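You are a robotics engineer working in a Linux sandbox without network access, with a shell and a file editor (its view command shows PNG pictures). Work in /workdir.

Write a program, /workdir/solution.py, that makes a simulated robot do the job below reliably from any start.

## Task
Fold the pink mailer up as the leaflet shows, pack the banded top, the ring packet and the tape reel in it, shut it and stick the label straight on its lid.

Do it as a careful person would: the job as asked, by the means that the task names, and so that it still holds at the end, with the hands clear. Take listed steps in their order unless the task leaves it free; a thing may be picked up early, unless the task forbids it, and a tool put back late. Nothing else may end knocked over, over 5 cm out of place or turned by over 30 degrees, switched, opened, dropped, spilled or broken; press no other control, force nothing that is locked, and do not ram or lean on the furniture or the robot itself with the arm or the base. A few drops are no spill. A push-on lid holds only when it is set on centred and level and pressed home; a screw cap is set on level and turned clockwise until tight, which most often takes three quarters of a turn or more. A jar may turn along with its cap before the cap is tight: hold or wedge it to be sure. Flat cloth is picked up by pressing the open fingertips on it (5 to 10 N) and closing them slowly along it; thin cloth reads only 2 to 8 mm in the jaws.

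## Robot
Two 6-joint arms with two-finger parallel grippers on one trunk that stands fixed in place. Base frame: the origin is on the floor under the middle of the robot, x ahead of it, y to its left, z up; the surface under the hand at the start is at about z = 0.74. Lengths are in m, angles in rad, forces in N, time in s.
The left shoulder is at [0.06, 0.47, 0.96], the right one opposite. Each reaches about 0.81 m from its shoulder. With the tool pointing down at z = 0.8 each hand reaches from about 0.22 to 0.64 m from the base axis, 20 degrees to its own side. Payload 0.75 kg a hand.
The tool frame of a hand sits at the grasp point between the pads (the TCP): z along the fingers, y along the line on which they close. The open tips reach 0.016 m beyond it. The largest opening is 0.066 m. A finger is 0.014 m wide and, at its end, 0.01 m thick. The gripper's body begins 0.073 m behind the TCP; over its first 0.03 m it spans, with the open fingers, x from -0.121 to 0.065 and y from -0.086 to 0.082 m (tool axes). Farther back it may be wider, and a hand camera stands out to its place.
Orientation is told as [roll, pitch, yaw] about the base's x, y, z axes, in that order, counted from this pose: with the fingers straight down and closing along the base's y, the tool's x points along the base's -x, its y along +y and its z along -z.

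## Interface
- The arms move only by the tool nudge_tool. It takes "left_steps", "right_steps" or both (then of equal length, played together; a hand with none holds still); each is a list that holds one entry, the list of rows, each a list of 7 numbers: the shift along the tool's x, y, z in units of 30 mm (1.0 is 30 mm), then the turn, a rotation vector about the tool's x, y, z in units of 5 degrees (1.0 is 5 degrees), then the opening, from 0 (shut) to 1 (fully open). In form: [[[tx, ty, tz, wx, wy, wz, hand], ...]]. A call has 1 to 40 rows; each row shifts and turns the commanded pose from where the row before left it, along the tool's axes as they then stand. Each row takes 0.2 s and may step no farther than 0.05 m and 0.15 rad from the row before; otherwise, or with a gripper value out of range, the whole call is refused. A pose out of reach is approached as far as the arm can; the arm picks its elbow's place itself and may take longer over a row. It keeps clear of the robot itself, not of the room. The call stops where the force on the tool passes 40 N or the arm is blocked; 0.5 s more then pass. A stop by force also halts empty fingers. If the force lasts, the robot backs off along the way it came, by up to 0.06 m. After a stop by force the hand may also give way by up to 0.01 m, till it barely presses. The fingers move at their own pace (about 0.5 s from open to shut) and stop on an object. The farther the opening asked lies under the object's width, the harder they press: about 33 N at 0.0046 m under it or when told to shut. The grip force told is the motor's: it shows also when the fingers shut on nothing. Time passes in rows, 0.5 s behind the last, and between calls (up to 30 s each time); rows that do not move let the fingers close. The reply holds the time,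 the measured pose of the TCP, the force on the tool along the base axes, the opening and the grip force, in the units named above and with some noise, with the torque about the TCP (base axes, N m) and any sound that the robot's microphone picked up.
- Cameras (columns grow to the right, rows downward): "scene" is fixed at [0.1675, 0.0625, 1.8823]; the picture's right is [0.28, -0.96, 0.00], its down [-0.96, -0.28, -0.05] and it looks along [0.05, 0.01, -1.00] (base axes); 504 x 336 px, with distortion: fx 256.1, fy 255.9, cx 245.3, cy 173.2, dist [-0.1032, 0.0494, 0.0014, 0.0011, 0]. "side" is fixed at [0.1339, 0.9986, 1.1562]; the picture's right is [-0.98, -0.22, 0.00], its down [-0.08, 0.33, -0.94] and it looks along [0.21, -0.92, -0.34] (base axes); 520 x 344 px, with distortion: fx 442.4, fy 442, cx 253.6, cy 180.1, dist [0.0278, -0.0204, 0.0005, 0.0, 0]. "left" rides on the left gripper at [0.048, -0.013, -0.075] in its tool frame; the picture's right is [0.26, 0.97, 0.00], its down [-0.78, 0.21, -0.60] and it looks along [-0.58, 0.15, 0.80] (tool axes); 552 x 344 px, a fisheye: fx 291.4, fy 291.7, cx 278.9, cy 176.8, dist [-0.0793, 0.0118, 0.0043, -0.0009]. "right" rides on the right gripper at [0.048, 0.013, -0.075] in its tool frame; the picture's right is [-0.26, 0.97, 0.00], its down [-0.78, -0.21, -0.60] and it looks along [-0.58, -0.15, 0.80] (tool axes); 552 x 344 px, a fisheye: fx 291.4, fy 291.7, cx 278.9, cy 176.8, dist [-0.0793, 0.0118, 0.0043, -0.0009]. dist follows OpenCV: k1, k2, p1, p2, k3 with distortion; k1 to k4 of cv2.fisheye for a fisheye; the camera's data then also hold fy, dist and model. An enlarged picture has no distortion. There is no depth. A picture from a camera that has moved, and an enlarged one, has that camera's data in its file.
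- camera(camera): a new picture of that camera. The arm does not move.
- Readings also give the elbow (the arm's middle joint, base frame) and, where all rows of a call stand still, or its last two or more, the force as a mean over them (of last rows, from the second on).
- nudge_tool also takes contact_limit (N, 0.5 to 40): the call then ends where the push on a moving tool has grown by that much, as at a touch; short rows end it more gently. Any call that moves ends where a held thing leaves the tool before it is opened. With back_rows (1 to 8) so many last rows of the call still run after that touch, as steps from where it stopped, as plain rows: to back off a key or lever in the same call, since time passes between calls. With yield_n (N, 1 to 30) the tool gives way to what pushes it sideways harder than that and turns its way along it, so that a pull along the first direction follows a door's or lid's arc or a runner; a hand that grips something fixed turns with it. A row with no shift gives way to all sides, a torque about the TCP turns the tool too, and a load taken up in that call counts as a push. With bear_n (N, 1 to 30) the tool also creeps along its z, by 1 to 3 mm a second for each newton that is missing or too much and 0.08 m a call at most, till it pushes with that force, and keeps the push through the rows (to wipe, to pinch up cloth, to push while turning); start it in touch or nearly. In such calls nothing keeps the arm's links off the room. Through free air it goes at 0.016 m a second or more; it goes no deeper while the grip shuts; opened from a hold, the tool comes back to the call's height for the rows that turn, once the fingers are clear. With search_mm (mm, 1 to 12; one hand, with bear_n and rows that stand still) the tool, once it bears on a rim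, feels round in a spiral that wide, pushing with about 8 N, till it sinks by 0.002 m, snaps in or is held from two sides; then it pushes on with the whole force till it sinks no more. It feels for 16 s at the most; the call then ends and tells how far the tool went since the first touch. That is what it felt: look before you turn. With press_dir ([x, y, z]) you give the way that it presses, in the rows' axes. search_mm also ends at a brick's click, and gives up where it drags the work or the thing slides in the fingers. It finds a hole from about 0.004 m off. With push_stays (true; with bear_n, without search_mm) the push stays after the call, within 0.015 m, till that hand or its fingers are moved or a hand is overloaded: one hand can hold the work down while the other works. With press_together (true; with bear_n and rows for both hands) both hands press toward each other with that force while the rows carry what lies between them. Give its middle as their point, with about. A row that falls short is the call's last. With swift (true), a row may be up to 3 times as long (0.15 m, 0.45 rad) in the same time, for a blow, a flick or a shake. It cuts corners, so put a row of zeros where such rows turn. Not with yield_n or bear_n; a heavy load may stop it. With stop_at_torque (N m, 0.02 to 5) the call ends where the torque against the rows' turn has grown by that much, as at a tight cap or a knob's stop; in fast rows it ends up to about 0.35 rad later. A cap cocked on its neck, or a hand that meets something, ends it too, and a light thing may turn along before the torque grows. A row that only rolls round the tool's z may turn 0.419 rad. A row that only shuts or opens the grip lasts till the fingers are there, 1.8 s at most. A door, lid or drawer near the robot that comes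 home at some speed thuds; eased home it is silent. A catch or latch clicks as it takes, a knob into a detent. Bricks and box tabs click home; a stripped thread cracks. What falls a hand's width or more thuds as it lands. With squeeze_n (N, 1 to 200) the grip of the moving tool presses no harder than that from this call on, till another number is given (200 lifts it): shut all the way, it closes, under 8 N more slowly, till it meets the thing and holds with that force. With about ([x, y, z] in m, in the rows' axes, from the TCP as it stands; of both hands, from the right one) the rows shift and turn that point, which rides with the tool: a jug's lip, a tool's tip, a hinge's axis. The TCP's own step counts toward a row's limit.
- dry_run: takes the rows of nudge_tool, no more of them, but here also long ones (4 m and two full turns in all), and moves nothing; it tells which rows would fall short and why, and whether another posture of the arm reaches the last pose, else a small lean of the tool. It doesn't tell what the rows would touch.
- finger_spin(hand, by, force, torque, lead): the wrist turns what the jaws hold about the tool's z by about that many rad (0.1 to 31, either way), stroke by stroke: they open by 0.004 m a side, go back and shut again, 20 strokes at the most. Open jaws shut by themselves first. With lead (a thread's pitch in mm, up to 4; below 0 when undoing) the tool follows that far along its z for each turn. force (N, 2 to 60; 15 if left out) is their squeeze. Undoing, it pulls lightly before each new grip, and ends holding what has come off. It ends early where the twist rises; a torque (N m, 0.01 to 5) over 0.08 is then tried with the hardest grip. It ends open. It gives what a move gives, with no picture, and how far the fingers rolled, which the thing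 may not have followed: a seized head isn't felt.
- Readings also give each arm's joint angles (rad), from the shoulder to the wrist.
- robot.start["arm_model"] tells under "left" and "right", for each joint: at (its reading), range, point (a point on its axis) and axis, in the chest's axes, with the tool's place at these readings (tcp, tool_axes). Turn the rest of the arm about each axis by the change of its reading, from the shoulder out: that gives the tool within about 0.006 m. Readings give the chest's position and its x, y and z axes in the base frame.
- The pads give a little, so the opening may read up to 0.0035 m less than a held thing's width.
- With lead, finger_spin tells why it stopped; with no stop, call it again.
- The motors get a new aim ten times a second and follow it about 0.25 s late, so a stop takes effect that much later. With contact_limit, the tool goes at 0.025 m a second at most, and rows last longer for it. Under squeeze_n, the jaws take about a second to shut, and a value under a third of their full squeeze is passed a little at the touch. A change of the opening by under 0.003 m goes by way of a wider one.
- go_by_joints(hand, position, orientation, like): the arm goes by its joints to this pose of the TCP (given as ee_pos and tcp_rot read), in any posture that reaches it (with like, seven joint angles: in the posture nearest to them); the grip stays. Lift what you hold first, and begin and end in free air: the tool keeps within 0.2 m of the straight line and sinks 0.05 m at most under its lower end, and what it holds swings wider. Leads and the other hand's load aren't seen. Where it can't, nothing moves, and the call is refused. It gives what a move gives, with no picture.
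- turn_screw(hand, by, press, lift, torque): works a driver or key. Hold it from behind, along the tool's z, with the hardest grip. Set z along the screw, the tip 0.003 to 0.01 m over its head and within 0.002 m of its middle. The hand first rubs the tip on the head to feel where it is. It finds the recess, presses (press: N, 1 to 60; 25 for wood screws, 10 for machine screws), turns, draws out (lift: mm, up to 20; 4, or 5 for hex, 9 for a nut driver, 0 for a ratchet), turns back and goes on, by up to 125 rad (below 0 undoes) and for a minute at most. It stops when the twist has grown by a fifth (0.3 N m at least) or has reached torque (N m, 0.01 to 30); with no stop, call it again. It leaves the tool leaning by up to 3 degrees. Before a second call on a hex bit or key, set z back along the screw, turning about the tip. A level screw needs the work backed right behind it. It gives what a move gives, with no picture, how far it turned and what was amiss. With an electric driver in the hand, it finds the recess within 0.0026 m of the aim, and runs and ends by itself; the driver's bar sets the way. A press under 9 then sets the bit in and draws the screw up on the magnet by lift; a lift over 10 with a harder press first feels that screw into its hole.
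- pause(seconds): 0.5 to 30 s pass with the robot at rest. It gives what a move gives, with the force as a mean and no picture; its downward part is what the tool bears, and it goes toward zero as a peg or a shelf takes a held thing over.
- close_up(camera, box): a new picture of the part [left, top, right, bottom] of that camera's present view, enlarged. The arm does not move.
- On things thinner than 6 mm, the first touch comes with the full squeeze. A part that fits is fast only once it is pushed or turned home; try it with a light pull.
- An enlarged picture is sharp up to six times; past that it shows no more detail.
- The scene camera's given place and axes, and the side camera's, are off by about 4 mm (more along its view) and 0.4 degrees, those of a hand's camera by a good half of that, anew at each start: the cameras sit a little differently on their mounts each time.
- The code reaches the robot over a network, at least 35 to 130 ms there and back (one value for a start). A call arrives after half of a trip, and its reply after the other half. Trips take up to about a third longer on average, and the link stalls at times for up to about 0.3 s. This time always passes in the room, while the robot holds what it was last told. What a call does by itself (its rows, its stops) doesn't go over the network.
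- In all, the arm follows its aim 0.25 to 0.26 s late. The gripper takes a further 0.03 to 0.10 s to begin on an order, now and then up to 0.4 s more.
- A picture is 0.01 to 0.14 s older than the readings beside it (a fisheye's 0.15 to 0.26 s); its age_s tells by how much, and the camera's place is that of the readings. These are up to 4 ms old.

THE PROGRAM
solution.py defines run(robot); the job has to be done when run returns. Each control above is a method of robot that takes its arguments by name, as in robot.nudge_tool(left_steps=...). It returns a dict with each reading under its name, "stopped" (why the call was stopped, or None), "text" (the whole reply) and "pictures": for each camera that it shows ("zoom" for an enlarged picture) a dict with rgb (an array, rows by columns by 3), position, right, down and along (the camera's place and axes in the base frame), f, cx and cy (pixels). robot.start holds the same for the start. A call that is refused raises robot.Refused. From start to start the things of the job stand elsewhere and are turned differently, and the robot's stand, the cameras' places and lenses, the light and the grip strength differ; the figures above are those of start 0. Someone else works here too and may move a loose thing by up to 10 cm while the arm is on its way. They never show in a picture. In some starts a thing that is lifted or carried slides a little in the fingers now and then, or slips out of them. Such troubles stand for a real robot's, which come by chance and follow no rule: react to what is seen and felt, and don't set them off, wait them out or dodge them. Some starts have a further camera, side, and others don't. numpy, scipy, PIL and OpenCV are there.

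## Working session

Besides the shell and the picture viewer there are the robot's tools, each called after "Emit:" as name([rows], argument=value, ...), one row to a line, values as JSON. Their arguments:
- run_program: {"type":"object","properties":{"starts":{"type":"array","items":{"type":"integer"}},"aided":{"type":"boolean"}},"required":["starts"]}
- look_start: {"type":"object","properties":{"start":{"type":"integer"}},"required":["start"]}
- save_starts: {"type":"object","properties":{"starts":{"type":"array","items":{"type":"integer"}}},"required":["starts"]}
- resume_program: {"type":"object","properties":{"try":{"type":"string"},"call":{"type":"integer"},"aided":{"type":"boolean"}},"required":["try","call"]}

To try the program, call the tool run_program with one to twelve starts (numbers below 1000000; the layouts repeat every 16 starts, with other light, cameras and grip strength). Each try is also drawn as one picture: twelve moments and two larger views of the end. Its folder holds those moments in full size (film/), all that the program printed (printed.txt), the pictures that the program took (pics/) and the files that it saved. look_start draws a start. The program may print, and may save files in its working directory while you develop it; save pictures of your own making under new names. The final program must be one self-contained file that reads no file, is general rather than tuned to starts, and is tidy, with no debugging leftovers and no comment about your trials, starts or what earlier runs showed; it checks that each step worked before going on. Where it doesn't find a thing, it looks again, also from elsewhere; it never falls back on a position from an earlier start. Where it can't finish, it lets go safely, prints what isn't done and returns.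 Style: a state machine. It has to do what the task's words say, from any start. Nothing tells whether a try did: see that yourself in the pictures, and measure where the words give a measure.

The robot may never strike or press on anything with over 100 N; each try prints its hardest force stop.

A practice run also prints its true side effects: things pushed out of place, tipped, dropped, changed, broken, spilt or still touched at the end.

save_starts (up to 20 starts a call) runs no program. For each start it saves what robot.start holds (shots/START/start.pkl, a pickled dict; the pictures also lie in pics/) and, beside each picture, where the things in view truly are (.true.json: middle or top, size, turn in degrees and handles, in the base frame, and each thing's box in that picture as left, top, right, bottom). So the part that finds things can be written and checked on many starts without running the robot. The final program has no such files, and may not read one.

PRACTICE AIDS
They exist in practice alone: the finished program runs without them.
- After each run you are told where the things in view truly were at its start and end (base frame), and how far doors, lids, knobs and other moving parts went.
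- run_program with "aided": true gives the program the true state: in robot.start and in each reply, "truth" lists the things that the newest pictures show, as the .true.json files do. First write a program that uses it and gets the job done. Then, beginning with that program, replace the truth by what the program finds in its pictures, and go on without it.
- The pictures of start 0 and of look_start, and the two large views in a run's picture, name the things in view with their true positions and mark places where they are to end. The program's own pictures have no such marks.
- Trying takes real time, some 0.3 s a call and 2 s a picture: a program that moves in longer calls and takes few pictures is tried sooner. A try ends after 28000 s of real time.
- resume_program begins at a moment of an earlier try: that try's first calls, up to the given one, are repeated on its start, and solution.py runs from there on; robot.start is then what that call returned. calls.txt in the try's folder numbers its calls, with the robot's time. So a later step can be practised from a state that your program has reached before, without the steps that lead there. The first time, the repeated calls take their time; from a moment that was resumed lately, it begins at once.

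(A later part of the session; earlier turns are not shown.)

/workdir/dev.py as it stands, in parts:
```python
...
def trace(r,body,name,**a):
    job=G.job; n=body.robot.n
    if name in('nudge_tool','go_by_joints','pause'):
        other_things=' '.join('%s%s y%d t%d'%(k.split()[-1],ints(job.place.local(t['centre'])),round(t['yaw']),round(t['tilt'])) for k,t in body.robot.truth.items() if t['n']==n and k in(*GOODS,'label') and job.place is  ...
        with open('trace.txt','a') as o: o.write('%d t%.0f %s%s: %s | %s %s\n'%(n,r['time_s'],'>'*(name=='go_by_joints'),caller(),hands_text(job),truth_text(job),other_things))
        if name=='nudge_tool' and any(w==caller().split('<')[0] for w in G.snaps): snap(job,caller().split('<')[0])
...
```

```bash
cd /workdir && cat dev.py; cat stub.py; cat tr.sh; ls; ls runs | tail -40
```

```text
# development harness: loads src/*.py into one module and hooks notes, traces, checkpoints and snapshots in from outside
import sys,types,glob,pickle,os,json,traceback,time
def load():
    m=types.ModuleType('job'); sys.modules['job']=m
    for f in sorted(glob.glob('/workdir/src/*.py')): exec(compile(open(f).read(),f,'exec'),m.__dict__)
    return m
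J=load(); globals().update({k:v for k,v in J.__dict__.items() if not k.startswith('__') and k!='run'})
np.set_printoptions(precision=3,suppress=True,linewidth=200)
G=types.SimpleNamespace(job=None,sn=0,snaps=(),stop=None,has_side=True,notes=None,side=None)
def note(*a): print(*a,file=G.notes or sys.stdout)
def short(n): return n.replace('pink mailer ','').replace(' wall top',' top').replace(' wall','').replace('tuck flap','tuck').replace('lid wing','wing')
def abbr(n): return {'lid':'Lid','tuck':'Tk'}.get(n) or ''.join(w[0] for w in n.split()).upper()
def true_folds(T): return {short(n):t['now'] for n,t in T.items() if 'now' in t}
def ints(x): return '('+','.join(str(int(round(v))) for v in x)+')'
def truth_text(job,since=1):
    r=job.body.robot; T=r.truth
    s=' '.join('%s%d'%(abbr(short(n)),round(t['now'])) for n,t in sorted(T.items()) if t['n']>r.n-since and 'now' in t and abs(t['now'])>2.5)
    m=T.get('pink mailer')
    if m and m['n']>r.n-since and job.place is not None: s+=' | box%s y%.1f t%s'%(ints(job.place.local(m['centre'])),m['yaw']+90-np.degrees(job.place.x[2]),m['tilt'])
    return s
def hands_text(job):
    if job.place is None: return ''
    return ' '.join('%s%s e%s F%s w%.0f'%(h[0].upper(),ints(job.place.local(a.pose()[0])),ints(job.body.error(h)@job.place.R/MM),ints(a.load@job.place.R),a.width/MM) for h,a in job.arms.items() if a.pose()[0][2]<1.0)
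def caller():
    return '<'.join([f.name for f in traceback.extract_stack() if f.filename.endswith(('c_work.py','d_job.py')) and f.name not in('go','go2','fly','run','enter','<genexpr>','<listcomp>')][::-1][:2])
class Counted:
    def __init__(s,robot,n=0): s._r=robot; s.n=n; s.start=robot.start; s.Refused=robot.Refused; s.truth={}; s.last=robot.start
    def __getattr__(s,k):
        f=getattr(s._r,k)
        def g(**a):
            s.n+=1
            try: r=f(**a)
            except s.Refused as e: note('  [%d] REFUSED'%s.n,k,str(e)[:150]); raise
            for t in r.get('truth',[]):
                o=s.truth.get(t['name']); s.truth[t['name']]=dict(t,n=s.n)
                if o and 'mailer' not in t['name'] and np.linalg.norm(np.subtract(o['centre'],t['centre']))>0.012 and not G.job.carried and not any(w in caller() for w in('pick','peel','lay_')): note('  [%d] MOVED'%s.n,t['name'],o['centre'],o['n'],t['centre'],t['yaw'],t['tilt'])
            for l in r['text'].split('\n'):
                if 'heard' in l or 'fall short' in l or 'out of reach' in l: note('  [%d] %s %s'%(s.n,caller(),l[:200]))
            rows=max([len(a[k][0]) for k in('left_steps','right_steps') if k in a] or [0])
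            if k=='nudge_tool' and not r['stopped'] and r['time_s']-s.last['time_s']<0.2*rows+0.3: note('  [%d] SHORT'%s.n,rows)
            if r['stopped']: note('  [%d] STOP'%s.n,caller(),r['stopped'][:160])
            if 'left_joint angles' in r: s.last=r
            return r
        return g
def after(cls,name,fn):
    old=getattr(cls,name)
    def new(*a,**k):
        r=old(*a,**k); fn(r,*a,**k); return r
    setattr(cls,name,new)
def trace(r,body,name,**a):
    job=G.job; n=body.robot.n
    if name in('nudge_tool','go_by_joints','pause'):
        other_things=' '.join('%s%s y%d t%d'%(k.split()[-1],ints(job.place.local(t['centre'])),round(t['yaw']),round(t['tilt'])) for k,t in body.robot.truth.items() if t['n']==n and k in(*GOODS,'label') and job.place is not None and any(w in caller() for w in('pick','lay_','peel','dab','aside')))
        with open('trace.txt','a') as o: o.write('%d t%.0f %s%s: %s | %s %s\n'%(n,r['time_s'],'>'*(name=='go_by_joints'),caller(),hands_text(job),truth_text(job),other_things))
        if name=='nudge_tool' and any(w==caller().split('<')[0] for w in G.snaps): snap(job,caller().split('<')[0])
def snap(job,tag,cams=('side',),centre=(0,20,70),half=150):
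    b=job.body; G.sn+=1
    if job.place is None: return
    for c in [c for c in cams if c!='side' or G.has_side] or ['scene']:
        if c=='side':
            if G.side is None: G.side=b.picture('side')
            v=G.side; P=job.place.at(centre); q=v.project(P); h=half*MM*v.data['f']/np.linalg.norm(P-v.t)
            v=b.picture('side',[max(0,q[0]-1.5*h),max(0,q[1]-h),min(519,q[0]+1.5*h),min(343,q[1]+h)])
        elif c=='scene': v=b.from_above(job.place.at(np.array(centre)+np.array([[1,1,0],[-1,1,0],[1,-1,0],[-1,-1,0]])*half*0.8))
        else: v=b.picture(c)
        cv2.imwrite(f's{b.robot.n:03d}_{tag}_{c}.png',v.rgb[:,:,::-1])
def dump(tag,view,*rest):
    job=G.job; r=job.body.robot
    pickle.dump((dict(view.data,rgb=view.rgb),view.R,view.t,view.camera,[h for hand,a in job.arms.items() if hand!=view.camera for h in a.hulls()],{k:t for k,t in r.truth.items()},r.n,*rest),open(f'v{r.n:03d}_{tag}.pkl','wb'))
def undump(f):
    d,R,t,cam,hulls,T,n,*rest=pickle.load(open(f,'rb')); v=View(d); v.R,v.t,v.camera=R,t,cam; v.hide(hulls); return (v,T,n,*rest)
def measured(r,view,place,folds,spans):
    job=G.job; tf=true_folds(job.body.robot.truth); dump('look' if view.camera=='scene' else 'aside',view,place.x,folds,spans)
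    note('  [%d] %s'%(job.body.robot.n,'look' if view.camera=='scene' else 'ASIDE'),ints((r[0].x-place.x)*[1000,1000,57.3]),'%.2f'%r[2],' '.join('%s%d'%(abbr(k),round(r[1].get(k,-99))) for k in spans),'||',truth_text(types.SimpleNamespace(body=job.body,place=r[0])))
def hook():
    after(Body,'call',trace); after(J,'measure_mailer',measured)
    after(J,'fit_label',lambda r,view,place,centre,slope:(dump('label',view,place.x,centre,slope),note('  label fit',None if r is None else r*[1,1,57.3])))
    after(J,'find_good',lambda r,view,name,*a,**k:note('  find',name,view.camera,r,G.job.body.robot.truth.get(name,{}).get('centre')) if r is None or view.camera!='scene' else None)
    after(J,'calibrate_arms',lambda r,body,place,views:note('  calibrated',len(views),r.x))
    after(Work,'lift_edge',lambda r,s,hand,low:note('  edge',hand,low,r) if not r else None)
    after(Job,'make_room',lambda r,s:note('  least_x %.3f feeder %.3f line %.3f'%(s.least_x,s.feeder,s.line)))
    after(Body,'picture',lambda r,b,cam,box=None:dump('in',r,G.job.place.x,G.job.folds) if caller().startswith('lay_in') else dump('pick',r,G.job.place.x,G.job.folds) if caller().startswith('pick') else None)
    enter=Job.enter
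    def entered(job,*state):
        r=job.body.robot; job.body.robot=None
        pickle.dump((r.n,r.last['time_s'],r.last['left_joint angles']+r.last['right_joint angles'],state,job),open('ck%03d_%s.pkl'%(r.n,state[0]),'wb')); job.body.robot=r
        note('== [%d] t%.0f'%(r.n,r.last['time_s']),*[s for s in state if not isinstance(s,tuple)])
        if G.stop and G.stop(state): return None
        try: return enter(job,*state)
        except Exception as e:
            note('  [%d] TROUBLE'%r.n,repr(e)[:200],caller_of(e)); note('     ',hands_text(job),'|',truth_text(job,3)); snap(job,'trouble',('scene','side'),half=230)
            if not isinstance(e,Trouble): note(traceback.format_exc()[-600:])
            raise
    Job.enter=entered
def caller_of(e): return '<'.join(['%s:%d'%(f.name,f.lineno) for f in traceback.extract_tb(e.__traceback__) if f.filename.endswith(('c_work.py','d_job.py')) and f.name not in('go','fly','enter')][::-1][:3])
def restore(robot):
    best=[]
    for f in sorted(glob.glob('/workdir/runs/*/ck[0-9]*.pkl'),key=os.path.getmtime,reverse=True)[:3000]:
        if os.path.dirname(f)==os.getcwd() or os.path.basename(os.path.dirname(f)).split('_')[1]!=os.getcwd().split('_')[-1] and 'start' in os.getcwd(): continue
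        try: n,t,q,state,job=pickle.load(open(f,'rb'))
        except Exception: continue
        d=np.abs(np.array(q)-(robot.start['left_joint angles']+robot.start['right_joint angles'])).max()
        if abs(t-robot.start['time_s'])<5 and d<0.03 and (G.match is None or G.match in f): best.append((round(abs(t-robot.start['time_s'])+100*d,2),f,n,state,job))
    if not best: raise Exception('no checkpoint at %s'%robot.start['time_s'])
    _,f,n,state,job=min(best,key=lambda b:b[:2]); job.body.robot=Counted(robot,n); note('restored',f,os.getcwd()); return job,state
def begin(robot,snaps=(),stop=None,match=None):
    G.notes=open('notes.txt','w',buffering=1); G.snaps,G.stop,G.match=snaps,stop,match; hook()
    if robot.start['time_s']>1:
        job,state=restore(robot); G.has_side=getattr(job,'has_side',True)
    else:
        job,state=Job(Counted(robot)),None; job.has_side=G.has_side='side' in robot.start['pictures']
    G.job=job; return job,state
def whole(robot,first=None,**k):
    job,state=begin(robot,**k)
    if first or state: Job.survey=lambda self:first or state
    job.run(); snap(job,'end',('scene','side'),centre=(0,0,70),half=110); note('END undone:',job.undone,'t%.0f'%job.body.robot.last['time_s'],truth_text(job,2))
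    T=job.body.robot.truth
    if 'label' in T and 'pink mailer lid' in T:
        a=np.radians(T['pink mailer']['yaw']); note('    label-lid',ints(rot_z(a).T@(np.array(T['label']['centre'])-T['pink mailer lid']['centre'])*1000),'yaw %.1f'%(T['label']['yaw']-np.degrees(a)),'tilt',T['label']['tilt'],T['label'].get('foot_top_z'))
def overlay(v,place,folds,scale=1):
    im=cv2.resize(v.rgb[:,:,::-1].copy(),None,fx=scale,fy=scale,interpolation=cv2.INTER_CUBIC)
    for q in v.project(rim_points(place,folds,v.t)):
        if abs(q).max()<3000: cv2.circle(im,tuple(np.round((q+0.5)*scale-0.5).astype(int).tolist()),1 if scale>1 else 0,(0,255,0),-1)
    return im
import sys; sys.path.insert(0,'/workdir')
from dev import whole
def run(robot): whole(robot, snaps=('tuck_in',))
#!/bin/bash
# troubles of a batch
for d in runs/$1*; do echo "#### $d"; grep -A1 "TROUBLE" $d/notes.txt | grep -v "^--" | cut -c1-${2:-200} | sed "s/Trouble(//; s/the readings are from after the stop.*measured one//" | awk -v full=${3:-1} '/TROUBLE/{k=$0; sub(/\[[0-9]+\]/,"",k); show=(c[k]++<full); if(show) print; else printf "%s again; ",$1; next} show{print}'; grep -h "MOVED\|REFUSED\|thud\|crack\|label-lid\|END" $d/notes.txt | cut -c1-170 | awk '/REFUSED/{r++; if(r>2) next} {print}'; done
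__pycache__
an1.py
an2.py
an3.py
an4.py
an5.py
an6.py
an7.py
an8.py
an9.py
cal.pkl
clear.py
dev.py
ex1.py
ex2.py
ex3.py
fk.py
kin.py
kq.py
lab0.py
lay.py
lk.py
mont.py
old090
old095
old101
old102
old109
opt.py
p1.py
pics
pr.sh
r.py
rect0.py
reg.py
rehearse.py
runs
s_ears.py
sh.py
shots
solution.py
src
stages.py
start0
stub.py
t1.py
t10.py
t11.py
t12.py
t13.py
t14.py
t15.py
t16.py
t17.py
t18.py
t19.py
t2.py
t20.py
t21.py
t22.py
t23.py
t24.py
t3.py
t30.py
t31.py
t32.py
t33.py
t34.py
t35.py
t4.py
t5.py
t6.py
t7.py
t8.py
t9.py
tab.py
tr.sh
v
vis.py
101_start64
101_start65
101_start66
101_start67
101_start68
101_start69
101_start70
101_start71
102_start72
102_start73
102_start74
102_start75
102_start76
102_start77
102_start78
102_start79
102_start80
102_start81
102_start82
102_start83
103_start83
104_start74
104_start80
105_start80
106_start72
107_start74
107_start80
108_start80
109_start84
109_start85
109_start86
109_start87
109_start88
109_start89
109_start90
109_start91
109_start92
109_start93
109_start94
109_start95
```

```bash
cd /workdir && for d in runs/094_start26 runs/095_start36 runs/096_start54 runs/101_start61 runs/101_start66 runs/101_start67; do echo "## $d"; grep -E "tuck_in|shut" $d/trace.txt | head -14 | cut -c1-230 | sed 's/LBE[0-9]* //; s/LFE[0-9]* //; s/RBE[0-9]* //; s/RFE[0-9]* //; s/LI[0-9]* //; s/LO[0-9]* //; s/LT[0-9]* //; s/RI[0-9]* //; s/RO[0-9]* //; s/RT[0-9]* //; s/tuck_in<shut//' | grep -v ">" ; done
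```

```text
## runs/094_start26
438 t871 look_aside<shut: L(-182,1,243) e(0,0,-1) F(0,2,3) w66 | B91 LW93 Tk54 | box(-1,2,1) y0.4 t0 top(-3,17,11) y-86 t0 packet(-1,11,28) y-176 t0 reel(0,7,44) y-112 t0 label(359,-105,75) y-90 t0
442 t878 : R(54,70,30) e(-1,-1,0) F(6,-9,4) w0 | B91 F82 RW91 | box(-1,2,1) y0.4 t0 
443 t879 : R(54,69,31) e(-1,-1,1) F(-6,12,-6) w0 | B91 F82 RW91 | box(-1,2,1) y0.4 t0 
444 t880 : R(55,71,33) e(0,1,2) F(-3,6,-5) w0 | B91 F82 RW91 | box(-1,2,1) y0.4 t0 
445 t881 : R(55,71,33) e(0,1,2) F(5,-10,3) w0 | B91 F82 RW91 | box(-1,2,1) y0.4 t0 
446 t882 : R(55,63,33) e(0,0,2) F(-6,11,-6) w0 | B91 F82 RW91 | box(-1,2,1) y0.4 t0 
448 t885 : L(45,40,220) e(0,1,0) F(-8,-5,-1) w48 R(55,62,32) e(0,0,2) F(-6,9,-7) w0 | B91 F82 RW91 Tk54 | box(-1,2,1) y0.4 t0 
449 t891 : L(48,-19,99) e(3,0,3) F(0,1,6) w46 R(55,63,34) e(0,0,3) F(-5,8,-5) w0 | B91 F82 Lid57 RW91 Tk106 | box(-2,4,1) y1.4 t0 
450 t895 : L(41,-27,86) e(-4,6,-4) F(-3,2,13) w65 R(54,62,35) e(-1,0,4) F(-2,6,-5) w0 | B91 F82 Lid92 RW91 Tk88 | box(-6,0,1) y1.4 t0 
451 t898 : L(-120,-34,170) e(0,2,0) F(5,7,-2) w66 R(54,62,35) e(-1,-1,5) F(-3,6,-5) w0 | B91 Lid92 RW91 Tk88 | box(-5,-1,1) y1.4 t0 
## runs/095_start36
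436 t890 look_aside<shut: L(-182,1,242) e(0,-1,-2) F(1,1,0) w66 | LW96 Tk53 | box(1,-3,1) y-0.2 t0 top(2,13,11) y-87 t0 packet(1,3,28) y-177 t0 reel(-3,1,44) y-131 t0 label(467,-48,75) y-89 t0
440 t898 : R(55,70,29) e(0,-1,-1) F(5,-11,4) w0 | B83 F83 RW86 | box(1,-3,1) y-0.2 t0 
441 t899 : R(54,72,30) e(-1,1,-1) F(-6,10,-6) w0 | B83 F83 RW86 | box(1,-3,1) y-0.2 t0 
442 t899 : R(55,71,32) e(0,0,1) F(-7,12,-7) w0 | B83 F83 RW86 | box(1,-3,1) y-0.2 t0 
443 t900 : R(54,64,32) e(-1,1,1) F(-7,12,-7) w0 | B83 F83 RW86 | box(1,-3,1) y-0.2 t0 
445 t904 : L(46,68,226) e(1,1,1) F(-9,-6,-2) w48 R(55,64,32) e(0,1,1) F(-6,10,-6) w0 | B83 F83 RW86 Tk53 | box(1,-3,1) y-0.2 t0 
446 t905 : L(46,67,224) e(1,0,-1) F(4,2,1) w48 R(55,64,33) e(0,1,2) F(-4,10,-6) w0 | B83 F83 RW86 Tk53 | box(1,-3,1) y-0.2 t0 
447 t911 : L(50,-20,103) e(5,-2,7) F(0,-1,9) w48 R(54,64,34) e(-1,1,3) F(-5,7,-5) w0 | B91 F83 Lid53 RW89 Tk112 | box(5,-7,1) y-0.2 t0 
448 t915 : L(41,-27,88) e(-4,5,-3) F(-1,2,12) w66 R(55,64,34) e(0,1,3) F(-4,6,-5) w0 | B91 F83 Lid92 RW89 Tk88 | box(2,-10,1) y-1.2 t0 
449 t918 : L(-119,-36,171) e(1,0,1) F(6,6,-3) w66 R(54,64,35) e(-1,2,4) F(-3,6,-3) w0 | B91 Lid92 RW89 Tk88 | box(2,-11,1) y-1.2 t0 
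## runs/096_start54
440 t947 look_aside<shut: L(-184,-2,238) e(0,0,-1) F(-3,-4,0) w66 | LW94 Lid4 Tk52 | box(3,-2,1) y-0.2 t0 top(4,12,11) y-89 t0 packet(4,5,28) y-179 t0 reel(2,2,44) y-151 t0 label(404,-46,75) y-90 t0
444 t955 : R(54,71,31) e(-1,0,0) F(4,-8,4) w0 | B83 F82 Lid4 RW90 | box(3,-2,1) y-0.2 t0 
445 t956 : R(55,64,32) e(0,2,1) F(-6,11,-8) w0 | B83 F82 Lid4 RW90 | box(3,-3,1) y-1.2 t0 
447 t960 : L(45,61,224) e(0,1,1) F(-9,-7,-1) w48 R(55,64,33) e(0,1,2) F(-5,10,-6) w0 | B83 F82 Lid4 RW90 Tk52 | box(3,-3,1) y-1.2 t0 
448 t960 : L(45,60,219) e(0,0,-4) F(3,3,0) w48 R(55,64,33) e(0,1,2) F(-5,10,-7) w0 | B83 F82 Lid4 RW90 Tk52 | box(3,-3,1) y-1.2 t0 
449 t961 : L(46,60,225) e(1,0,1) F(0,0,-4) w48 R(55,64,33) e(0,1,2) F(-4,8,-6) w0 | B83 F82 Lid4 RW90 Tk52 | box(3,-3,1) y-1.2 t0 
450 t962 : L(45,59,225) e(0,0,2) F(-4,-3,-5) w48 R(55,64,34) e(0,1,3) F(-4,9,-6) w0 | B83 F82 Lid4 RW90 Tk52 | box(3,-3,1) y-1.2 t0 
451 t968 : L(46,-11,106) e(1,7,10) F(1,3,9) w48 R(54,64,34) e(-1,1,3) F(-4,7,-5) w0 | B91 F82 Lid39 RW90 Tk128 | box(3,-9,1) y-3.2 t0 
452 t972 : L(42,-20,98) e(-3,13,8) F(2,5,20) w66 R(54,65,36) e(-1,2,5) F(-4,6,-4) w0 | B91 F82 Lid34 RW90 Tk129 | box(0,-29,1) y-3.2 t0 
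453 t975 : L(-120,-38,171) e(0,-2,1) F(5,7,-1) w66 R(54,64,36) e(-1,2,5) F(-3,4,-4) w0 | B91 LW94 Lid20 RW90 Tk74 | box(-6,-29,1) y-2.2 t0 
## runs/101_start61
424 t862 look_aside<shut: L(-184,-2,238) e(1,0,-1) F(-1,-2,-1) w66 | LW95 Lid4 Tk51 | box(-2,1,1) y-0.7 t0 top(-1,16,11) y-89 t0 packet(0,11,28) y-179 t0 reel(-3,6,44) y-106 t0 label(443,-92,75) y-90 t0
428 t870 : R(56,69,30) e(1,-2,0) F(6,-7,4) w0 | B84 F84 Lid4 RW91 | box(-2,1,1) y-0.7 t0 
429 t870 : R(54,71,30) e(-1,1,-1) F(5,-8,5) w0 | B84 F84 Lid4 RW91 | box(-2,1,1) y-0.7 t0 
430 t871 : R(54,64,33) e(-1,1,2) F(-6,11,-7) w0 | B84 F84 Lid4 RW91 | box(-2,1,1) y-0.7 t0 
432 t875 : L(46,67,223) e(1,1,-2) F(-9,-6,-1) w66 R(54,64,33) e(-1,1,2) F(-6,9,-6) w0 | B84 F84 Lid4 RW91 Tk51 | box(-2,0,1) y-0.7 t0 
433 t876 : L(46,69,227) e(1,3,1) F(3,4,-3) w66 R(54,64,33) e(-1,1,2) F(-5,9,-6) w0 | B84 F84 Lid4 RW91 Tk51 | box(-2,0,1) y-0.7 t0 
434 t876 : L(45,66,226) e(0,0,0) F(11,10,2) w66 R(54,64,33) e(-1,1,2) F(-5,8,-5) w0 | B84 F84 Lid4 RW91 Tk51 | box(-2,0,1) y-0.7 t0 
435 t883 : L(49,-18,101) e(4,0,5) F(2,2,2) w51 R(54,62,34) e(-1,0,4) F(1,0,0) w0 | B91 F84 Lid54 RW91 Tk111 | box(-1,-2,1) y-1.7 t0 
436 t884 : L(46,-18,96) e(1,1,0) F(4,2,7) w48 R(54,62,34) e(-1,0,3) F(3,-4,-1) w0 | B91 F84 Lid60 RW91 Tk117 | box(-3,-2,1) y-2.7 t0 
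437 t888 : L(41,-26,88) e(-4,7,-2) F(-2,0,14) w65 R(53,63,35) e(-2,0,5) F(2,-3,-2) w0 | B91 F84 Lid92 RW91 Tk88 | box(-6,-3,1) y-2.7 t0 
## runs/101_start66
443 t972 look_aside<shut: L(-184,-1,239) e(0,1,0) F(-3,-4,-2) w66 | LW93 Lid4 Tk52 | box(2,-2,1) y-0.5 t0 top(1,17,11) y-89 t0 packet(5,3,28) y-180 t0 reel(2,5,44) y-119 t0 label(399,-83,75) y-90 t0
447 t980 : R(54,69,30) e(-1,-2,-1) F(5,-8,5) w0 | B84 F83 Lid4 RW90 | box(2,-3,1) y-0.5 t0 
448 t981 : R(53,72,30) e(-2,1,0) F(6,-9,5) w0 | B84 F83 Lid4 RW90 | box(2,-3,1) y-0.5 t0 
449 t982 : R(54,70,32) e(-1,-1,1) F(-7,9,-7) w0 | B84 F83 Lid4 RW90 | box(2,-3,1) y-0.5 t0 
450 t982 : R(55,63,32) e(0,0,2) F(-5,10,-7) w0 | B84 F83 Lid4 RW90 | box(2,-3,1) y-0.5 t0 
452 t986 : L(45,65,226) e(0,0,0) F(-10,-7,-2) w66 R(54,63,33) e(-1,0,3) F(-4,7,-6) w0 | B84 F83 Lid4 RW90 Tk52 | box(2,-4,1) y-0.5 t0 
453 t992 : L(51,-17,108) e(6,1,12) F(-2,-1,16) w49 R(55,63,34) e(0,0,3) F(-4,5,-5) w0 | B91 F83 Lid50 RW90 Tk100 | box(4,-2,1) y-0.5 t0 
454 t997 : L(42,-29,90) e(-3,4,-1) F(-2,1,16) w65 R(54,63,35) e(-1,0,4) F(-2,5,-4) w0 | B91 F83 Lid85 RW90 Tk26 | box(0,-3,1) y-0.5 t0 
455 t1000 : L(-121,-35,170) e(-1,1,0) F(6,7,-2) w66 R(54,63,35) e(-1,0,5) F(-2,5,-3) w0 | B91 LW92 Lid49 RW90 | box(-4,-11,1) y-2.5 t0 
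456 t1002 : L(-122,-36,170) e(-2,0,0) F(5,6,-2) w66 R(155,72,101) e(0,0,1) F(-4,9,-6) w0 | LW92 Lid49 RW90 Tk44 | box(-4,-11,1) y-2.5 t0 
## runs/101_start67
379 t798 look_aside<shut: L(-182,-1,240) e(1,1,0) F(-1,-2,1) w66 | F83 LW92 Lid4 Tk51 | box(-1,-5,1) y-0.8 t0 top(0,9,11) y-92 t0 packet(1,1,28) y180 t0 reel(-1,-3,44) y-124 t0 label(357,-27,75) y-90 t0
383 t806 : R(55,70,30) e(0,-1,0) F(5,-7,3) w0 | B83 F83 Lid4 RW90 | box(-1,-8,1) y-0.8 t0 
384 t807 : R(55,63,30) e(0,0,0) F(-5,10,-6) w0 | B83 F83 Lid4 RW90 | box(-1,-8,1) y-0.8 t0 
386 t810 : L(45,67,225) e(0,0,0) F(-9,-8,-2) w66 R(55,63,32) e(0,0,1) F(-4,8,-7) w0 | B83 F83 Lid4 RW90 Tk51 | box(-1,-8,1) y-0.8 t0 
387 t817 : L(50,-19,101) e(5,0,5) F(3,1,0) w51 R(55,63,33) e(0,0,2) F(1,0,0) w0 | B88 F83 Lid60 RW90 Tk106 | box(1,-8,1) y-1.8 t0 
388 t818 : L(47,-21,97) e(2,-3,1) F(-2,-3,6) w45 R(55,63,33) e(0,0,2) F(-2,4,-1) w0 | B89 F83 Lid66 RW90 Tk107 | box(0,-8,1) y-1.8 t0 
389 t822 : L(40,-27,88) e(-5,5,-2) F(-1,2,17) w65 R(55,63,33) e(0,0,3) F(-2,3,-2) w0 | B89 F83 Lid94 RW90 Tk85 | box(-5,-8,1) y-1.8 t0 
390 t825 : L(-122,-36,168) e(-2,0,-2) F(5,8,-1) w66 R(54,62,33) e(-1,-1,2) F(-2,2,-2) w0 | B89 Lid94 RW90 Tk85 | box(-6,-9,1) y-1.8 t0 
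391 t827 : L(-123,-37,168) e(-3,-1,-2) F(6,7,-2) w66 R(156,72,99) e(1,0,-2) F(-3,9,-5) w0 | LW92 RW90 | box(-6,-9,1) y-1.8 t0 
```

```bash
cd /workdir && sed -n 260,486p src/a_base.py | grep -n -A45 "^CARD\|^PANELS" | head -90; grep -n -A48 "def astride" old101/c_work.py
```

```text
41:CARD = 2.7
42-BLANK_HALF = [
43-    [(0, -110.6), (5.6, -112.2), (9.5, -115.8), (11, -121.3), (80, -121.3)],
44-    [(81, -119.4), (99.2, -118.1), (124, -103.8), (124, -55.8), (120, -51.5)],
45-    [(125, -50.4), (156.3, -50.4)], [(157, -46.3), (232.8, -43), (232.8, -11)],
46-    [(232.8, 11), (232.8, 43), (157, 46.3)], [(156.3, 50.4), (125, 50.4)],
47-    [(120, 52), (124, 56.5), (124, 104), (99.4, 118.5), (82, 119.6)],
48-    [(76, 125), (82, 125.7), (93, 129.3), (103.4, 134.7), (113.8, 142), (125, 152.4), (135.2, 164.2), (135.2, 187),
49-     (73, 210)],
50-    [(67, 219), (67, 262), (65.3, 269.8), (60.5, 277), (53.5, 281.6), (45.5, 283.3), (0, 283.3)]]
51-
52-
53-def blank_outline(step=4):
54-    P, N = [], []
55-    for line in BLANK_HALF:
56-        for a, b in zip(np.array(line), np.array(line[1:])):
57-            n, d = max(1, int(np.linalg.norm(b - a) / step)), unit(b - a)
58-            for t in (np.arange(n) + 0.5) / n:
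59-                u, v = a + (b - a) * t
60-                P += [(u, v, CARD), (-u, v, CARD)]
61-                N += [(d[1], -d[0], 0), (-d[1], -d[0], 0)]
62-    return np.array(P), np.array(N)
63-
64-
65-class Place:
66-    """Where the mailer stands: the middle of its floor, and its turn from square to the robot."""
67-
68-    def __init__(self, x, y, yaw):
69-        self.x = vec(x, y, yaw)
70-        self.origin, self.R = vec(x, y, TABLE), rot_z(yaw - np.pi / 2)
71-
72-    def at(self, P):
73-        return np.asarray(P, float) * MM @ self.R.T + self.origin
74-
75-    def local(self, P):
76-        return (np.asarray(P) - self.origin) @ self.R / MM
77-
78-
79-# ---------------------------------------------------------------- the mailer as hinged panels
80-
81-def panel_table():
82-    """name: (parent, a point of the crease, the way out from it, outline), all as they lie in the flat blank."""
83-    def both(half):
84-        return half + [(-u, v) for u, v in half[::-1] if u]
85-
86-    ear = [(80, 51.7), (120, 51.7), (124, 56), (124, 104), (99.3, 118.3), (80, 119.6)]
--
105:PANELS = panel_table()
106-
107-
108-def panel_frames(folds):
109-    """For each panel, the turn and shift that take it from the flat blank to where these folds (degrees) put it."""
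110-    frames = {"floor": (np.eye(3), np.zeros(3))}
111-    for name, (parent, crease, out, _) in PANELS.items():
112-        if parent:
113-            R0, t0 = frames[parent]
114-            R, c = turn(vec(out[1], -out[0], 0) * np.radians(folds.get(name, 0))), vec(*crease, CARD / 2)
115-            frames[name] = R0 @ R, R0 @ (c - R @ c) + t0
116-    return frames
117-
118-
119-def panel_rims(step=5):
120-    """Points round each panel's outline, the directions along it, and the panels they belong to."""
121-    points, along, owner = [], [], []
122-    for i, (_, _, _, outline) in enumerate(PANELS.values()):
123-        corners = np.array(outline, float)
124-        for a, b in zip(corners, np.roll(corners, -1, 0)):
125-            n = int(np.ceil(np.linalg.norm(b - a) / step))
126-            points += [a + (b - a) * t for t in np.arange(n) / n]
127-            along += [(b - a) / n] * n
128-            owner += [i] * n
129-    return np.array(points), np.array(along), np.array(owner)
130-
131-
132-RIM, RIM_STEP, RIM_OWNER = panel_rims()
133-
134-
135-def rim_points(place, folds, eye, shift=0.0):
136-    """The rims of the faces that the mailer turns toward an eye, in the base frame."""
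137-    frames = panel_frames(folds)
138-    R, t = (np.array([frames[name][k] for name in PANELS]) for k in (0, 1))
139-    upper = ((place.local(eye) - t) * R[:, :, 2]).sum(1) > CARD / 2
140-    flat = np.c_[RIM + shift * RIM_STEP, CARD * upper[RIM_OWNER]]
141-    return place.at(np.einsum("nij,nj->ni", R[RIM_OWNER], flat) + t[RIM_OWNER])
142-
143-
144-def silhouette(view, place, folds):
145-    q = np.round(np.clip(view.project(rim_points(place, folds, view.t)), -2000, 2000) * 16).astype(np.int32)
146-    mask = np.zeros(view.light.shape, np.uint8)
147-    for i in range(len(PANELS)):
603:    def astride(self, lid, tuck=None, grip=1, lean=10):
604-        """The hand over the ridge between lid and tuck flap: its front fingertip on the flap, its rear one on the lid.
605-        Wide open, only the front one touches; with no angle for the flap, only the rear one."""
606-        R = pad_tool(-90, lean, 25, 90)
607-        frames = panel_frames({"back": 90, "lid": lid, "tuck": tuck or 0})
608-        front = -R[:, 1] * np.sign(R[1, 1])
609-
610-        def touch(panel, finger):
611-            axes, shift = frames[panel]
612-            ends = [finger * (33 * grip + y) * front + x * R[:, 0] for x in (-7, 7) for y in (0, 10)]
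613-            return axes[:, 2], axes[:, 2] @ shift - max(ends @ axes[:, 2])
614-
615-        def along(panel, finger, v):
616-            axes, shift = frames[panel]
617-            return axes[:, 1], v + axes[:, 1] @ (shift - finger * 33 * grip * front)
618-
619-        if tuck is None:
620-            conditions, force = [touch("lid", -1), along("lid", -1, 172)], -8 * EZ
621-        else:
622-            conditions, force = [touch("tuck", 1), along("tuck", 1, 263) if grip == 1 else touch("lid", -1)], 0 * EZ
623-        return dict(p=np.linalg.solve(*zip((EX, -45), *conditions)), R=R, grip=grip, force=force, speed=0.04)
624-
625-    def tuck_in(self, hand):
626-        """Steer the tuck flap in behind the front wall while the other hand backs the box, and press the lid down."""
627-        stop, R = other(hand), tool(25, 60)
628-        behind = against(R, {"back": 87}, ["back"], (55, 79))
629-        self.fly(stop, behind + [100, 10, 70], R)
630-        self.go(stop, dict(p=behind + [50, 12, 15], R=R, grip=0), dict(p=behind + [0, 8, 0]), free=True)
631-        self.body.settle(stop)
632-        self.go(stop, dict(p=behind, speed=0.02))
633-        lid = self.folds["lid"] + self.folds["back"] - 90
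634-        first = self.astride(lid, self.folds["tuck"])
635-        first["p"][1] += 73 * cosd(self.folds["back"])
636-        self.fly(hand, first["p"] + [30, 0, 45], first["R"])
637-        self.go(hand, dict(first, p=first["p"] + 12 * EZ), free=True)
638-        self.body.settle(hand)
639-        rolling = [(a + share * max(0, lid - 3), tuck) for a, tuck, share in ((3, 68, 1), (7, 82, 0.9), (12, 96, 0.4), (16, 104, 0))]
640-        self.go(hand, first, *[self.astride(*angles) for angles in rolling],
641-                *[self.astride(a, tuck, 0.72) for a, tuck in ((22, 108), (30, 110), (42, 110), (54, 110), (64, 109))])
642-        self.go(hand, *[self.astride(a, lean=lean) for a, lean in ((72, -5), (82, -20), (94, -20))], dict(rows=10))
643-        self.go(hand, dict(force=0 * EZ), dict(p=self.tip(hand) + [20, 0, 60]), dict(p=vec(120, -36, 170), speed=0.12), free=True)
644-        self.go(stop, dict(p=behind + [10, 7, 0]), dict(p=behind + [100, 10, 70]), free=True)
645-        self.folds.update(lid=95, tuck=82)
646-
647-    def press_lid(self, hand):
648-        """Press the lid home near its front edge."""
649-        def at(lid):
650-            return dict(p=against(R, {"back": 83, "lid": lid}, ["lid"], (0, 198)), R=R, grip=0, speed=0.04)
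651-
```

```bash
cd /workdir && cat > tk.sh <<'EOF'
#!/bin/bash
for d in "$@"; do echo "## $d"; grep -E "look_aside<shut|tuck_in" $d/trace.txt | grep -v " >" | awk '/look_aside<shut/{n++} n<=N' N=${N:-1} | grep -E "look_aside|L\(" | sed -E 's/(LBE|LFE|RBE|RFE|LI|LO|LT|RI|RO|RT)[0-9]+ //g; s/tuck_in<shut//; s/ top\(.*//; s/ t[0-9]+ / /; s/ w0 / /; s/look_aside<shut: L.*w66//' | cut -c1-170 | awk 'NR>1 && /Lid[0-9] / && /,2[0-9][0-9]\)/{next} {print}'; done
EOF
chmod +x tk.sh; ./tk.sh runs/102_start7[2-9] runs/102_start8[0-2] runs/109_start8[469] runs/109_start9[03] | grep -v ",2[123][0-9]) e" | sed -E 's/R\([-0-9,]+\) e\([-0-9,]+\) F\([-0-9,]+\)//' | cut -c1-140
```

```text
## runs/102_start72
407  | LW93 Tk53 | box(-3,-2,1) y-0.2 t0
418 : L(44,3,148) e(-1,4,9) F(7,5,1) w49  | B87 LW93 Lid15 RW92 Tk111 | box(-2,-11,1) y-4.2 t0 
419 : L(45,-10,101) e(0,2,2) F(-2,1,2) w48  | B91 LW92 Lid9 RW92 Tk138 | box(-2,-32,2) y-0.2 t0 
420 : L(46,-18,108) e(1,14,18) F(-1,1,26) w66  | B91 LW92 Lid-14 RW92 Tk113 | box(-5,-41,1) y-3.2 t0 
421 : L(-118,-34,169) e(2,2,-1) F(6,7,-4) w66  | B91 LW92 Lid-5 RW92 Tk107 | box(-151,-87,65) y2.8 t17 
422 : L(-119,-35,169) e(1,1,-1) F(5,7,-4) w66  | B91 LW92 Lid-5 RW92 Tk107 | box(-152,-88,64) y2.8 t17 
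## runs/102_start73
413  | B85 F91 LW91 Tk54 | box(0,-8,1) y-0.1 t0
426 : L(46,2,146) e(1,3,7) F(8,6,1) w49  | B91 LW91 Lid15 RW91 Tk108 | box(1,-9,1) y-0.1 t0 
427 : L(48,-13,101) e(3,-1,2) F(2,0,8) w50  | B91 F90 Lid49 RW91 Tk118 | box(1,-11,1) y-0.1 t0 
428 : L(41,-25,88) e(-4,7,-3) F(1,3,14) w65  | B91 F85 Lid92 RW91 Tk88 | box(-2,-18,1) y-2.1 t0 
429 : L(-119,-36,171) e(1,0,1) F(4,6,-2) w66  | B91 Lid92 RW91 Tk88 | box(-2,-18,1) y-2.1 t0 
430 : L(-120,-37,171) e(0,-1,1) F(5,6,-2) w66  | LW91 RW91 | box(-2,-18,1) y-2.1 t0 
## runs/102_start74
403  | F91 LW91 Tk53 | box(-2,3,1) y0.6 t0
415 : L(45,2,145) e(0,2,6) F(8,6,1) w49  | B91 LW91 Lid13 RW89 Tk109 | box(0,-1,1) y-0.4 t0 
416 : L(48,-9,106) e(3,3,7) F(-1,1,9) w49  | B91 F91 Lid40 RW88 Tk122 | box(-1,0,1) y-0.4 t0 
417 : L(48,-4,116) e(3,4,19) F(2,2,3) w49  | B91 F91 Lid31 RW88 Tk121 | box(0,2,1) y0.6 t0 
418 : L(46,-10,96) e(1,-2,-1) F(1,1,9) w49  | B91 F91 Lid53 RW89 Tk122 | box(-1,2,1) y0.6 t0 
419 : L(40,-26,87) e(-5,6,-4) F(-2,1,19) w64  | B91 F89 Lid92 RW89 Tk88 | box(-6,-6,1) y-0.4 t0 
420 : L(-121,-38,164) e(-1,-2,-6) F(5,6,-3) w66  | B91 LW91 Lid92 RW89 | box(-9,-9,1) y-0.4 t0 
421 : L(-121,-39,163) e(-1,-3,-7) F(5,6,-3) w66  | LW91 RW89 | box(-9,-9,1) y-0.4 t0 
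## runs/102_start75
## runs/102_start76
463  | LW91 Tk54 | box(-3,3,1) y-0.1 t0
475 : L(47,3,146) e(2,3,7) F(9,7,2) w49  | B91 LW91 Lid12 RW91 Tk112 | box(-2,-3,1) y-1.1 t0 
476 : L(47,-2,108) e(2,10,8) F(2,3,8) w50  | B91 F90 Lid29 RW91 Tk131 | box(-2,-3,1) y-1.1 t0 
477 : L(48,-1,103) e(3,8,6) F(1,2,8) w49  | B91 F90 Lid25 RW91 Tk137 | box(-2,-6,1) y-1.1 t0 
## runs/102_start77
391  | LW93 Tk54 | box(-2,3,1) y0.1 t0
401 : L(47,2,146) e(2,2,7) F(6,7,2) w49  | B91 LW93 Lid12 RW86 Tk113 | box(2,-4,1) y-1.9 t0 
402 : L(46,-4,108) e(1,8,9) F(1,2,9) w50  | B91 F91 Lid28 RW88 Tk131 | box(2,-4,1) y-1.9 t0 
403 : L(46,-2,117) e(1,7,20) F(4,2,4) w49  | B91 LW93 Lid18 RW86 Tk132 | box(2,-7,1) y-2.9 t0 
404 : L(46,-3,101) e(1,5,4) F(1,2,9) w49  | B91 F91 Lid29 RW88 Tk136 | box(2,-7,1) y-1.9 t0 
405 : L(42,-18,102) e(-3,14,12) F(0,3,26) w66  | B91 LW93 Lid5 RW86 Tk128 | box(-3,-29,1) y-5.9 t0 
406 : L(-121,-36,166) e(-1,0,-4) F(5,7,-4) w66  | B91 LW93 Lid5 RW86 Tk124 | box(-105,-55,50) y10.1 t29 
407 : L(-123,-38,165) e(-3,-2,-5) F(4,7,-4) w66  | B91 LW93 Lid5 RW86 Tk123 | box(-99,-56,50) y12.1 t32 
## runs/102_start78
## runs/102_start79
525  | B84 F91 LW97 Tk53 | box(1,1,1) y0.5 t0
## runs/102_start80
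## runs/102_start81
435  | B85 F91 LW87 Tk54 | box(5,-1,1) y-0.9 t0
448 : L(46,1,146) e(1,2,7) F(8,6,1) w49  | B91 LW87 Lid14 RW91 Tk107 | box(7,-4,1) y-0.9 t0 
449 : L(47,-8,108) e(2,4,9) F(2,1,8) w49  | B91 F91 Lid37 RW91 Tk122 | box(7,-3,1) y0.1 t0 
450 : L(48,-3,119) e(3,5,22) F(3,2,3) w49  | B91 F91 Lid28 RW91 Tk122 | box(7,-3,1) y0.1 t0 
451 : L(47,-10,98) e(2,-2,1) F(-1,0,9) w49  | B91 F91 Lid50 RW91 Tk122 | box(7,-3,1) y0.1 t0 
452 : L(42,-19,101) e(-3,13,11) F(-3,1,27) w66  | B91 F89 Lid54 RW91 Tk110 | box(4,-14,1) y-2.9 t0 
453 : L(-121,-37,168) e(-1,-1,-2) F(5,6,-3) w66  | B91 LW88 Lid29 RW91 | box(-2,-26,1) y-1.9 t0 
454 : L(-122,-38,168) e(-2,-2,-2) F(4,5,-3) w66  | LW88 Lid29 RW91 Tk71 | box(-2,-26,1) y-1.9 t0 
## runs/102_start82
## runs/109_start84
395  | LW93 Tk54 | box(-1,-4,1) y-0.3 t0
411 : L(41,12,158) e(-4,1,-4) F(1,0,6) w66  | B91 LW93 Lid14 RW90 Tk111 | box(-3,-4,1) y-1.3 t0 
413 : L(37,8,120) e(-8,13,0) F(1,1,6) w66  | B91 LW93 Lid16 RW90 Tk120 | box(-3,-4,1) y-0.3 t0 
415 : L(38,2,99) e(-7,13,0) F(2,2,4) w66  | B91 F91 Lid26 RW90 Tk111 | box(-3,-4,1) y-0.3 t0 
417 : L(37,-1,96) e(-8,17,2) F(1,1,9) w65  | B91 F91 Lid29 RW90 Tk108 | box(-3,-4,1) y-0.3 t0 
419 : L(43,-21,108) e(-2,18,18) F(-2,3,28) w66  | B91 LW93 Lid-15 RW90 Tk112 | box(-4,-44,1) y-5.3 t0 
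421 : L(-121,-35,169) e(-1,1,-1) F(5,8,-3) w66  | B91 LW93 Lid-6 RW90 Tk106 | box(-151,-86,66) y2.7 t15 
423 : L(-121,-36,169) e(-1,0,-1) F(5,7,-4) w66  | B91 LW93 Lid-6 RW90 Tk106 | box(-151,-87,66) y2.7 t16 
## runs/109_start86
389  | LW90 Tk54 | box(4,-1,1) y-1.1 t0
405 : L(43,12,157) e(-2,2,-5) F(3,1,6) w65  | B91 LW90 Lid14 RW92 Tk112 | box(4,-2,1) y-1.1 t0 
407 : L(39,7,121) e(-6,12,1) F(3,1,6) w66  | B91 LW90 Lid16 RW92 Tk119 | box(4,-1,1) y-1.1 t0 
409 : L(38,1,99) e(-7,12,0) F(4,1,6) w66  | B91 F91 Lid26 RW92 Tk110 | box(4,-1,1) y-1.1 t0 
411 : L(38,-2,95) e(-7,16,1) F(4,1,10) w65  | B91 F91 Lid30 RW92 Tk108 | box(4,-1,1) y-1.1 t0 
413 : L(46,-24,108) e(1,15,18) F(3,6,28) w66  | B91 LW90 Lid-15 RW92 Tk112 | box(3,-44,1) y-6.1 t0 
415 : L(-121,-36,168) e(-1,0,-2) F(5,7,-4) w66  | B91 LW90 Lid-6 RW92 Tk106 | box(-147,-83,65) y0.9 t16 
417 : L(-122,-36,168) e(-2,0,-2) F(4,5,-4) w66  | B91 LW90 Lid-6 RW92 Tk106 | box(-148,-83,65) y0.9 t15 
## runs/109_start89
418  | B85 F91 LW93 Tk54 | box(1,-8,1) y-0.1 t0
431 : L(42,13,159) e(-3,2,-3) F(1,0,5) w65  | B91 LW93 Lid15 RW90 Tk110 | box(0,-8,1) y-0.1 t0 
433 : L(38,8,122) e(-7,13,2) F(1,0,7) w66  | B91 LW93 Lid17 RW90 Tk118 | box(0,-8,1) y-0.1 t0 
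435 : L(39,2,102) e(-6,13,2) F(0,1,5) w66  | B91 F91 Lid27 RW90 Tk109 | box(0,-8,1) y-0.1 t0 
437 : L(38,-1,99) e(-7,17,5) F(2,1,7) w64  | B91 F91 Lid29 RW90 Tk107 | box(0,-8,1) y-0.1 t0 
439 : L(44,-20,108) e(-1,18,18) F(-1,3,28) w66  | B91 LW93 Lid-15 RW90 Tk112 | box(-1,-49,1) y-5.1 t0 
441 : L(-119,-33,169) e(1,3,-1) F(5,7,-4) w66  | B91 LW93 Lid-6 RW90 Tk106 | box(-148,-89,64) y1.9 t15 
443 : L(-119,-34,168) e(1,2,-2) F(4,7,-5) w66  | B91 LW93 Lid-6 RW90 Tk106 | box(-149,-90,65) y1.9 t15 
## runs/109_start90
424  | F90 LW92 Tk54 | box(-1,3,1) y0.5 t0
439 : L(43,11,159) e(-2,1,-3) F(2,0,6) w66  | B91 LW92 Lid16 RW91 Tk109 | box(-1,1,1) y-0.5 t0 
441 : L(39,8,123) e(-6,13,3) F(0,0,8) w66  | B91 LW92 Lid15 RW91 Tk120 | box(-1,1,1) y-0.5 t0 
443 : L(40,2,103) e(-5,13,4) F(1,-1,8) w66  | B91 F90 Lid25 RW91 Tk111 | box(-1,2,1) y0.5 t0 
445 : L(40,-4,98) e(-5,14,4) F(2,0,11) w65  | B91 F90 Lid30 RW91 Tk106 | box(0,2,1) y0.5 t0 
447 : L(43,-19,106) e(-2,19,16) F(2,7,26) w66  | B91 LW91 Lid-13 RW91 Tk115 | box(-1,-38,1) y-1.5 t0 
449 : L(-121,-37,166) e(-1,-1,-4) F(5,8,-4) w66  | B91 LW91 Lid-6 RW91 Tk110 | box(-149,-81,63) y2.5 t14 
451 : L(-121,-37,167) e(-1,-1,-3) F(4,7,-3) w66  | B91 LW91 Lid-6 RW91 Tk110 | box(-150,-81,64) y2.5 t14 
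## runs/109_start93
588 look_aside<shut: L(-184,-1,240) e(0,1,1) F(-3,-6,-2) w65 | LW96 Lid3 Tk54 | box(-1,0,1) y-0.1 t0
607 : L(44,11,158) e(-1,1,-3) F(-3,-2,4) w65  | B88 LW96 Lid15 RW91 Tk114 | box(0,-7,1) y-3.1 t0 
609 : L(43,-3,121) e(-2,3,1) F(1,-2,6) w66  | B90 F91 Lid38 RW91 Tk114 | box(0,6,1) y-0.1 t0 
611 : L(42,-6,99) e(-3,5,0) F(2,-1,5) w66  | B90 F91 Lid47 RW91 Tk114 | box(0,10,1) y-1.1 t0 
613 : L(41,-11,94) e(-4,7,0) F(2,-1,4) w54  | B91 F91 Lid54 RW91 Tk112 | box(-1,13,1) y-3.1 t0 
615 : L(40,-32,87) e(-5,7,-3) F(1,3,12) w66  | B91 F83 Lid92 RW91 Tk88 | box(-2,-10,1) y-8.1 t0 
617 : L(-119,-35,171) e(1,1,1) F(4,7,-2) w66  | B91 Lid92 RW91 Tk88 | box(-2,-11,1) y-8.1 t0 
619 : L(-119,-36,171) e(1,0,1) F(4,6,-2) w66  | LW96 RW91 | box(-2,-11,1) y-8.1 t0 
```

```bash
cd /workdir && sed -n 338,365p src/a_base.py; ls runs/109_start84/*tuck_in* runs/102_start76/*.png | head -30; ls start0/pics
```

```text
# ---------------------------------------------------------------- the mailer as hinged panels

def panel_table():
    """name: (parent, a point of the crease, the way out from it, outline), all as they lie in the flat blank."""
    def both(half):
        return half + [(-u, v) for u, v in half[::-1] if u]

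    ear = [(80, 51.7), (120, 51.7), (124, 56), (124, 104), (99.3, 118.3), (80, 119.6)]
    table = {
        "floor": (None, None, None, both([(83.2, -49), (83.2, 49)])),
        "front": ("floor", (0, -49), (0, -1), both(BLANK_HALF[0] + [(80, -49)])),
        "back": ("floor", (0, 49), (0, 1), both([(80, 49), (80, 122.2)])),
        "lid": ("back", (0, 122.2), (0, 1), both([(72.5, 122.2), (72.5, 217.3)])),
        "tuck": ("lid", (0, 217.3), (0, 1), both([(67, 217.3)] + BLANK_HALF[-1][1:-1]))}
    for side, s in SIGN.items():
        for name, parent, u, outline in (
                ("front ear", "front", 80, [(u, -v) for u, v in ear[::-1]]),
                ("back ear", "back", 80, ear),
                ("wing", "lid", 72.5, [(72.5, 125)] + BLANK_HALF[-2][1:-1] + [(72.5, 210.2)]),
                ("outer", "floor", 83.2, [(83.2, -50.4), (156.2, -50.4), (156.2, 50.4), (83.2, 50.4)]),
                ("top", side + " outer", 156.2, [(156.2, -46.3), (163, -46.3), (163, 46.3), (156.2, 46.3)]),
                ("inner", side + " top", 163, [(163, -46.3), (232.8, -43), (232.8, 43), (163, 46.3)])):
            table[side + " " + name] = (parent, (s * u, 0), (s, 0), [(s * u, v) for u, v in outline[::s]])
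    return table


PANELS = panel_table()

runs/102_start76/film.png
runs/102_start76/s136_trouble_scene.png
runs/102_start76/s138_trouble_side.png
runs/102_start76/s478_trouble_scene.png
runs/102_start76/s479_trouble_side.png
runs/102_start76/s491_trouble_scene.png
runs/102_start76/s492_trouble_side.png
runs/102_start76/s496_trouble_scene.png
runs/102_start76/s497_trouble_side.png
runs/102_start76/s501_trouble_scene.png
runs/102_start76/s502_trouble_side.png
runs/102_start76/s503_end_scene.png
runs/102_start76/s504_end_side.png
runs/109_start84/s401_tuck_in_side.png
runs/109_start84/s403_tuck_in_side.png
runs/109_start84/s405_tuck_in_side.png
runs/109_start84/s407_tuck_in_side.png
runs/109_start84/s410_tuck_in_side.png
runs/109_start84/s412_tuck_in_side.png
runs/109_start84/s414_tuck_in_side.png
runs/109_start84/s416_tuck_in_side.png
runs/109_start84/s418_tuck_in_side.png
runs/109_start84/s420_tuck_in_side.png
runs/109_start84/s422_tuck_in_side.png
runs/109_start84/s424_tuck_in_side.png
000_left.json
000_left.png
000_right.json
000_right.png
000_scene.json
000_scene.png
000_side.json
000_side.png
```

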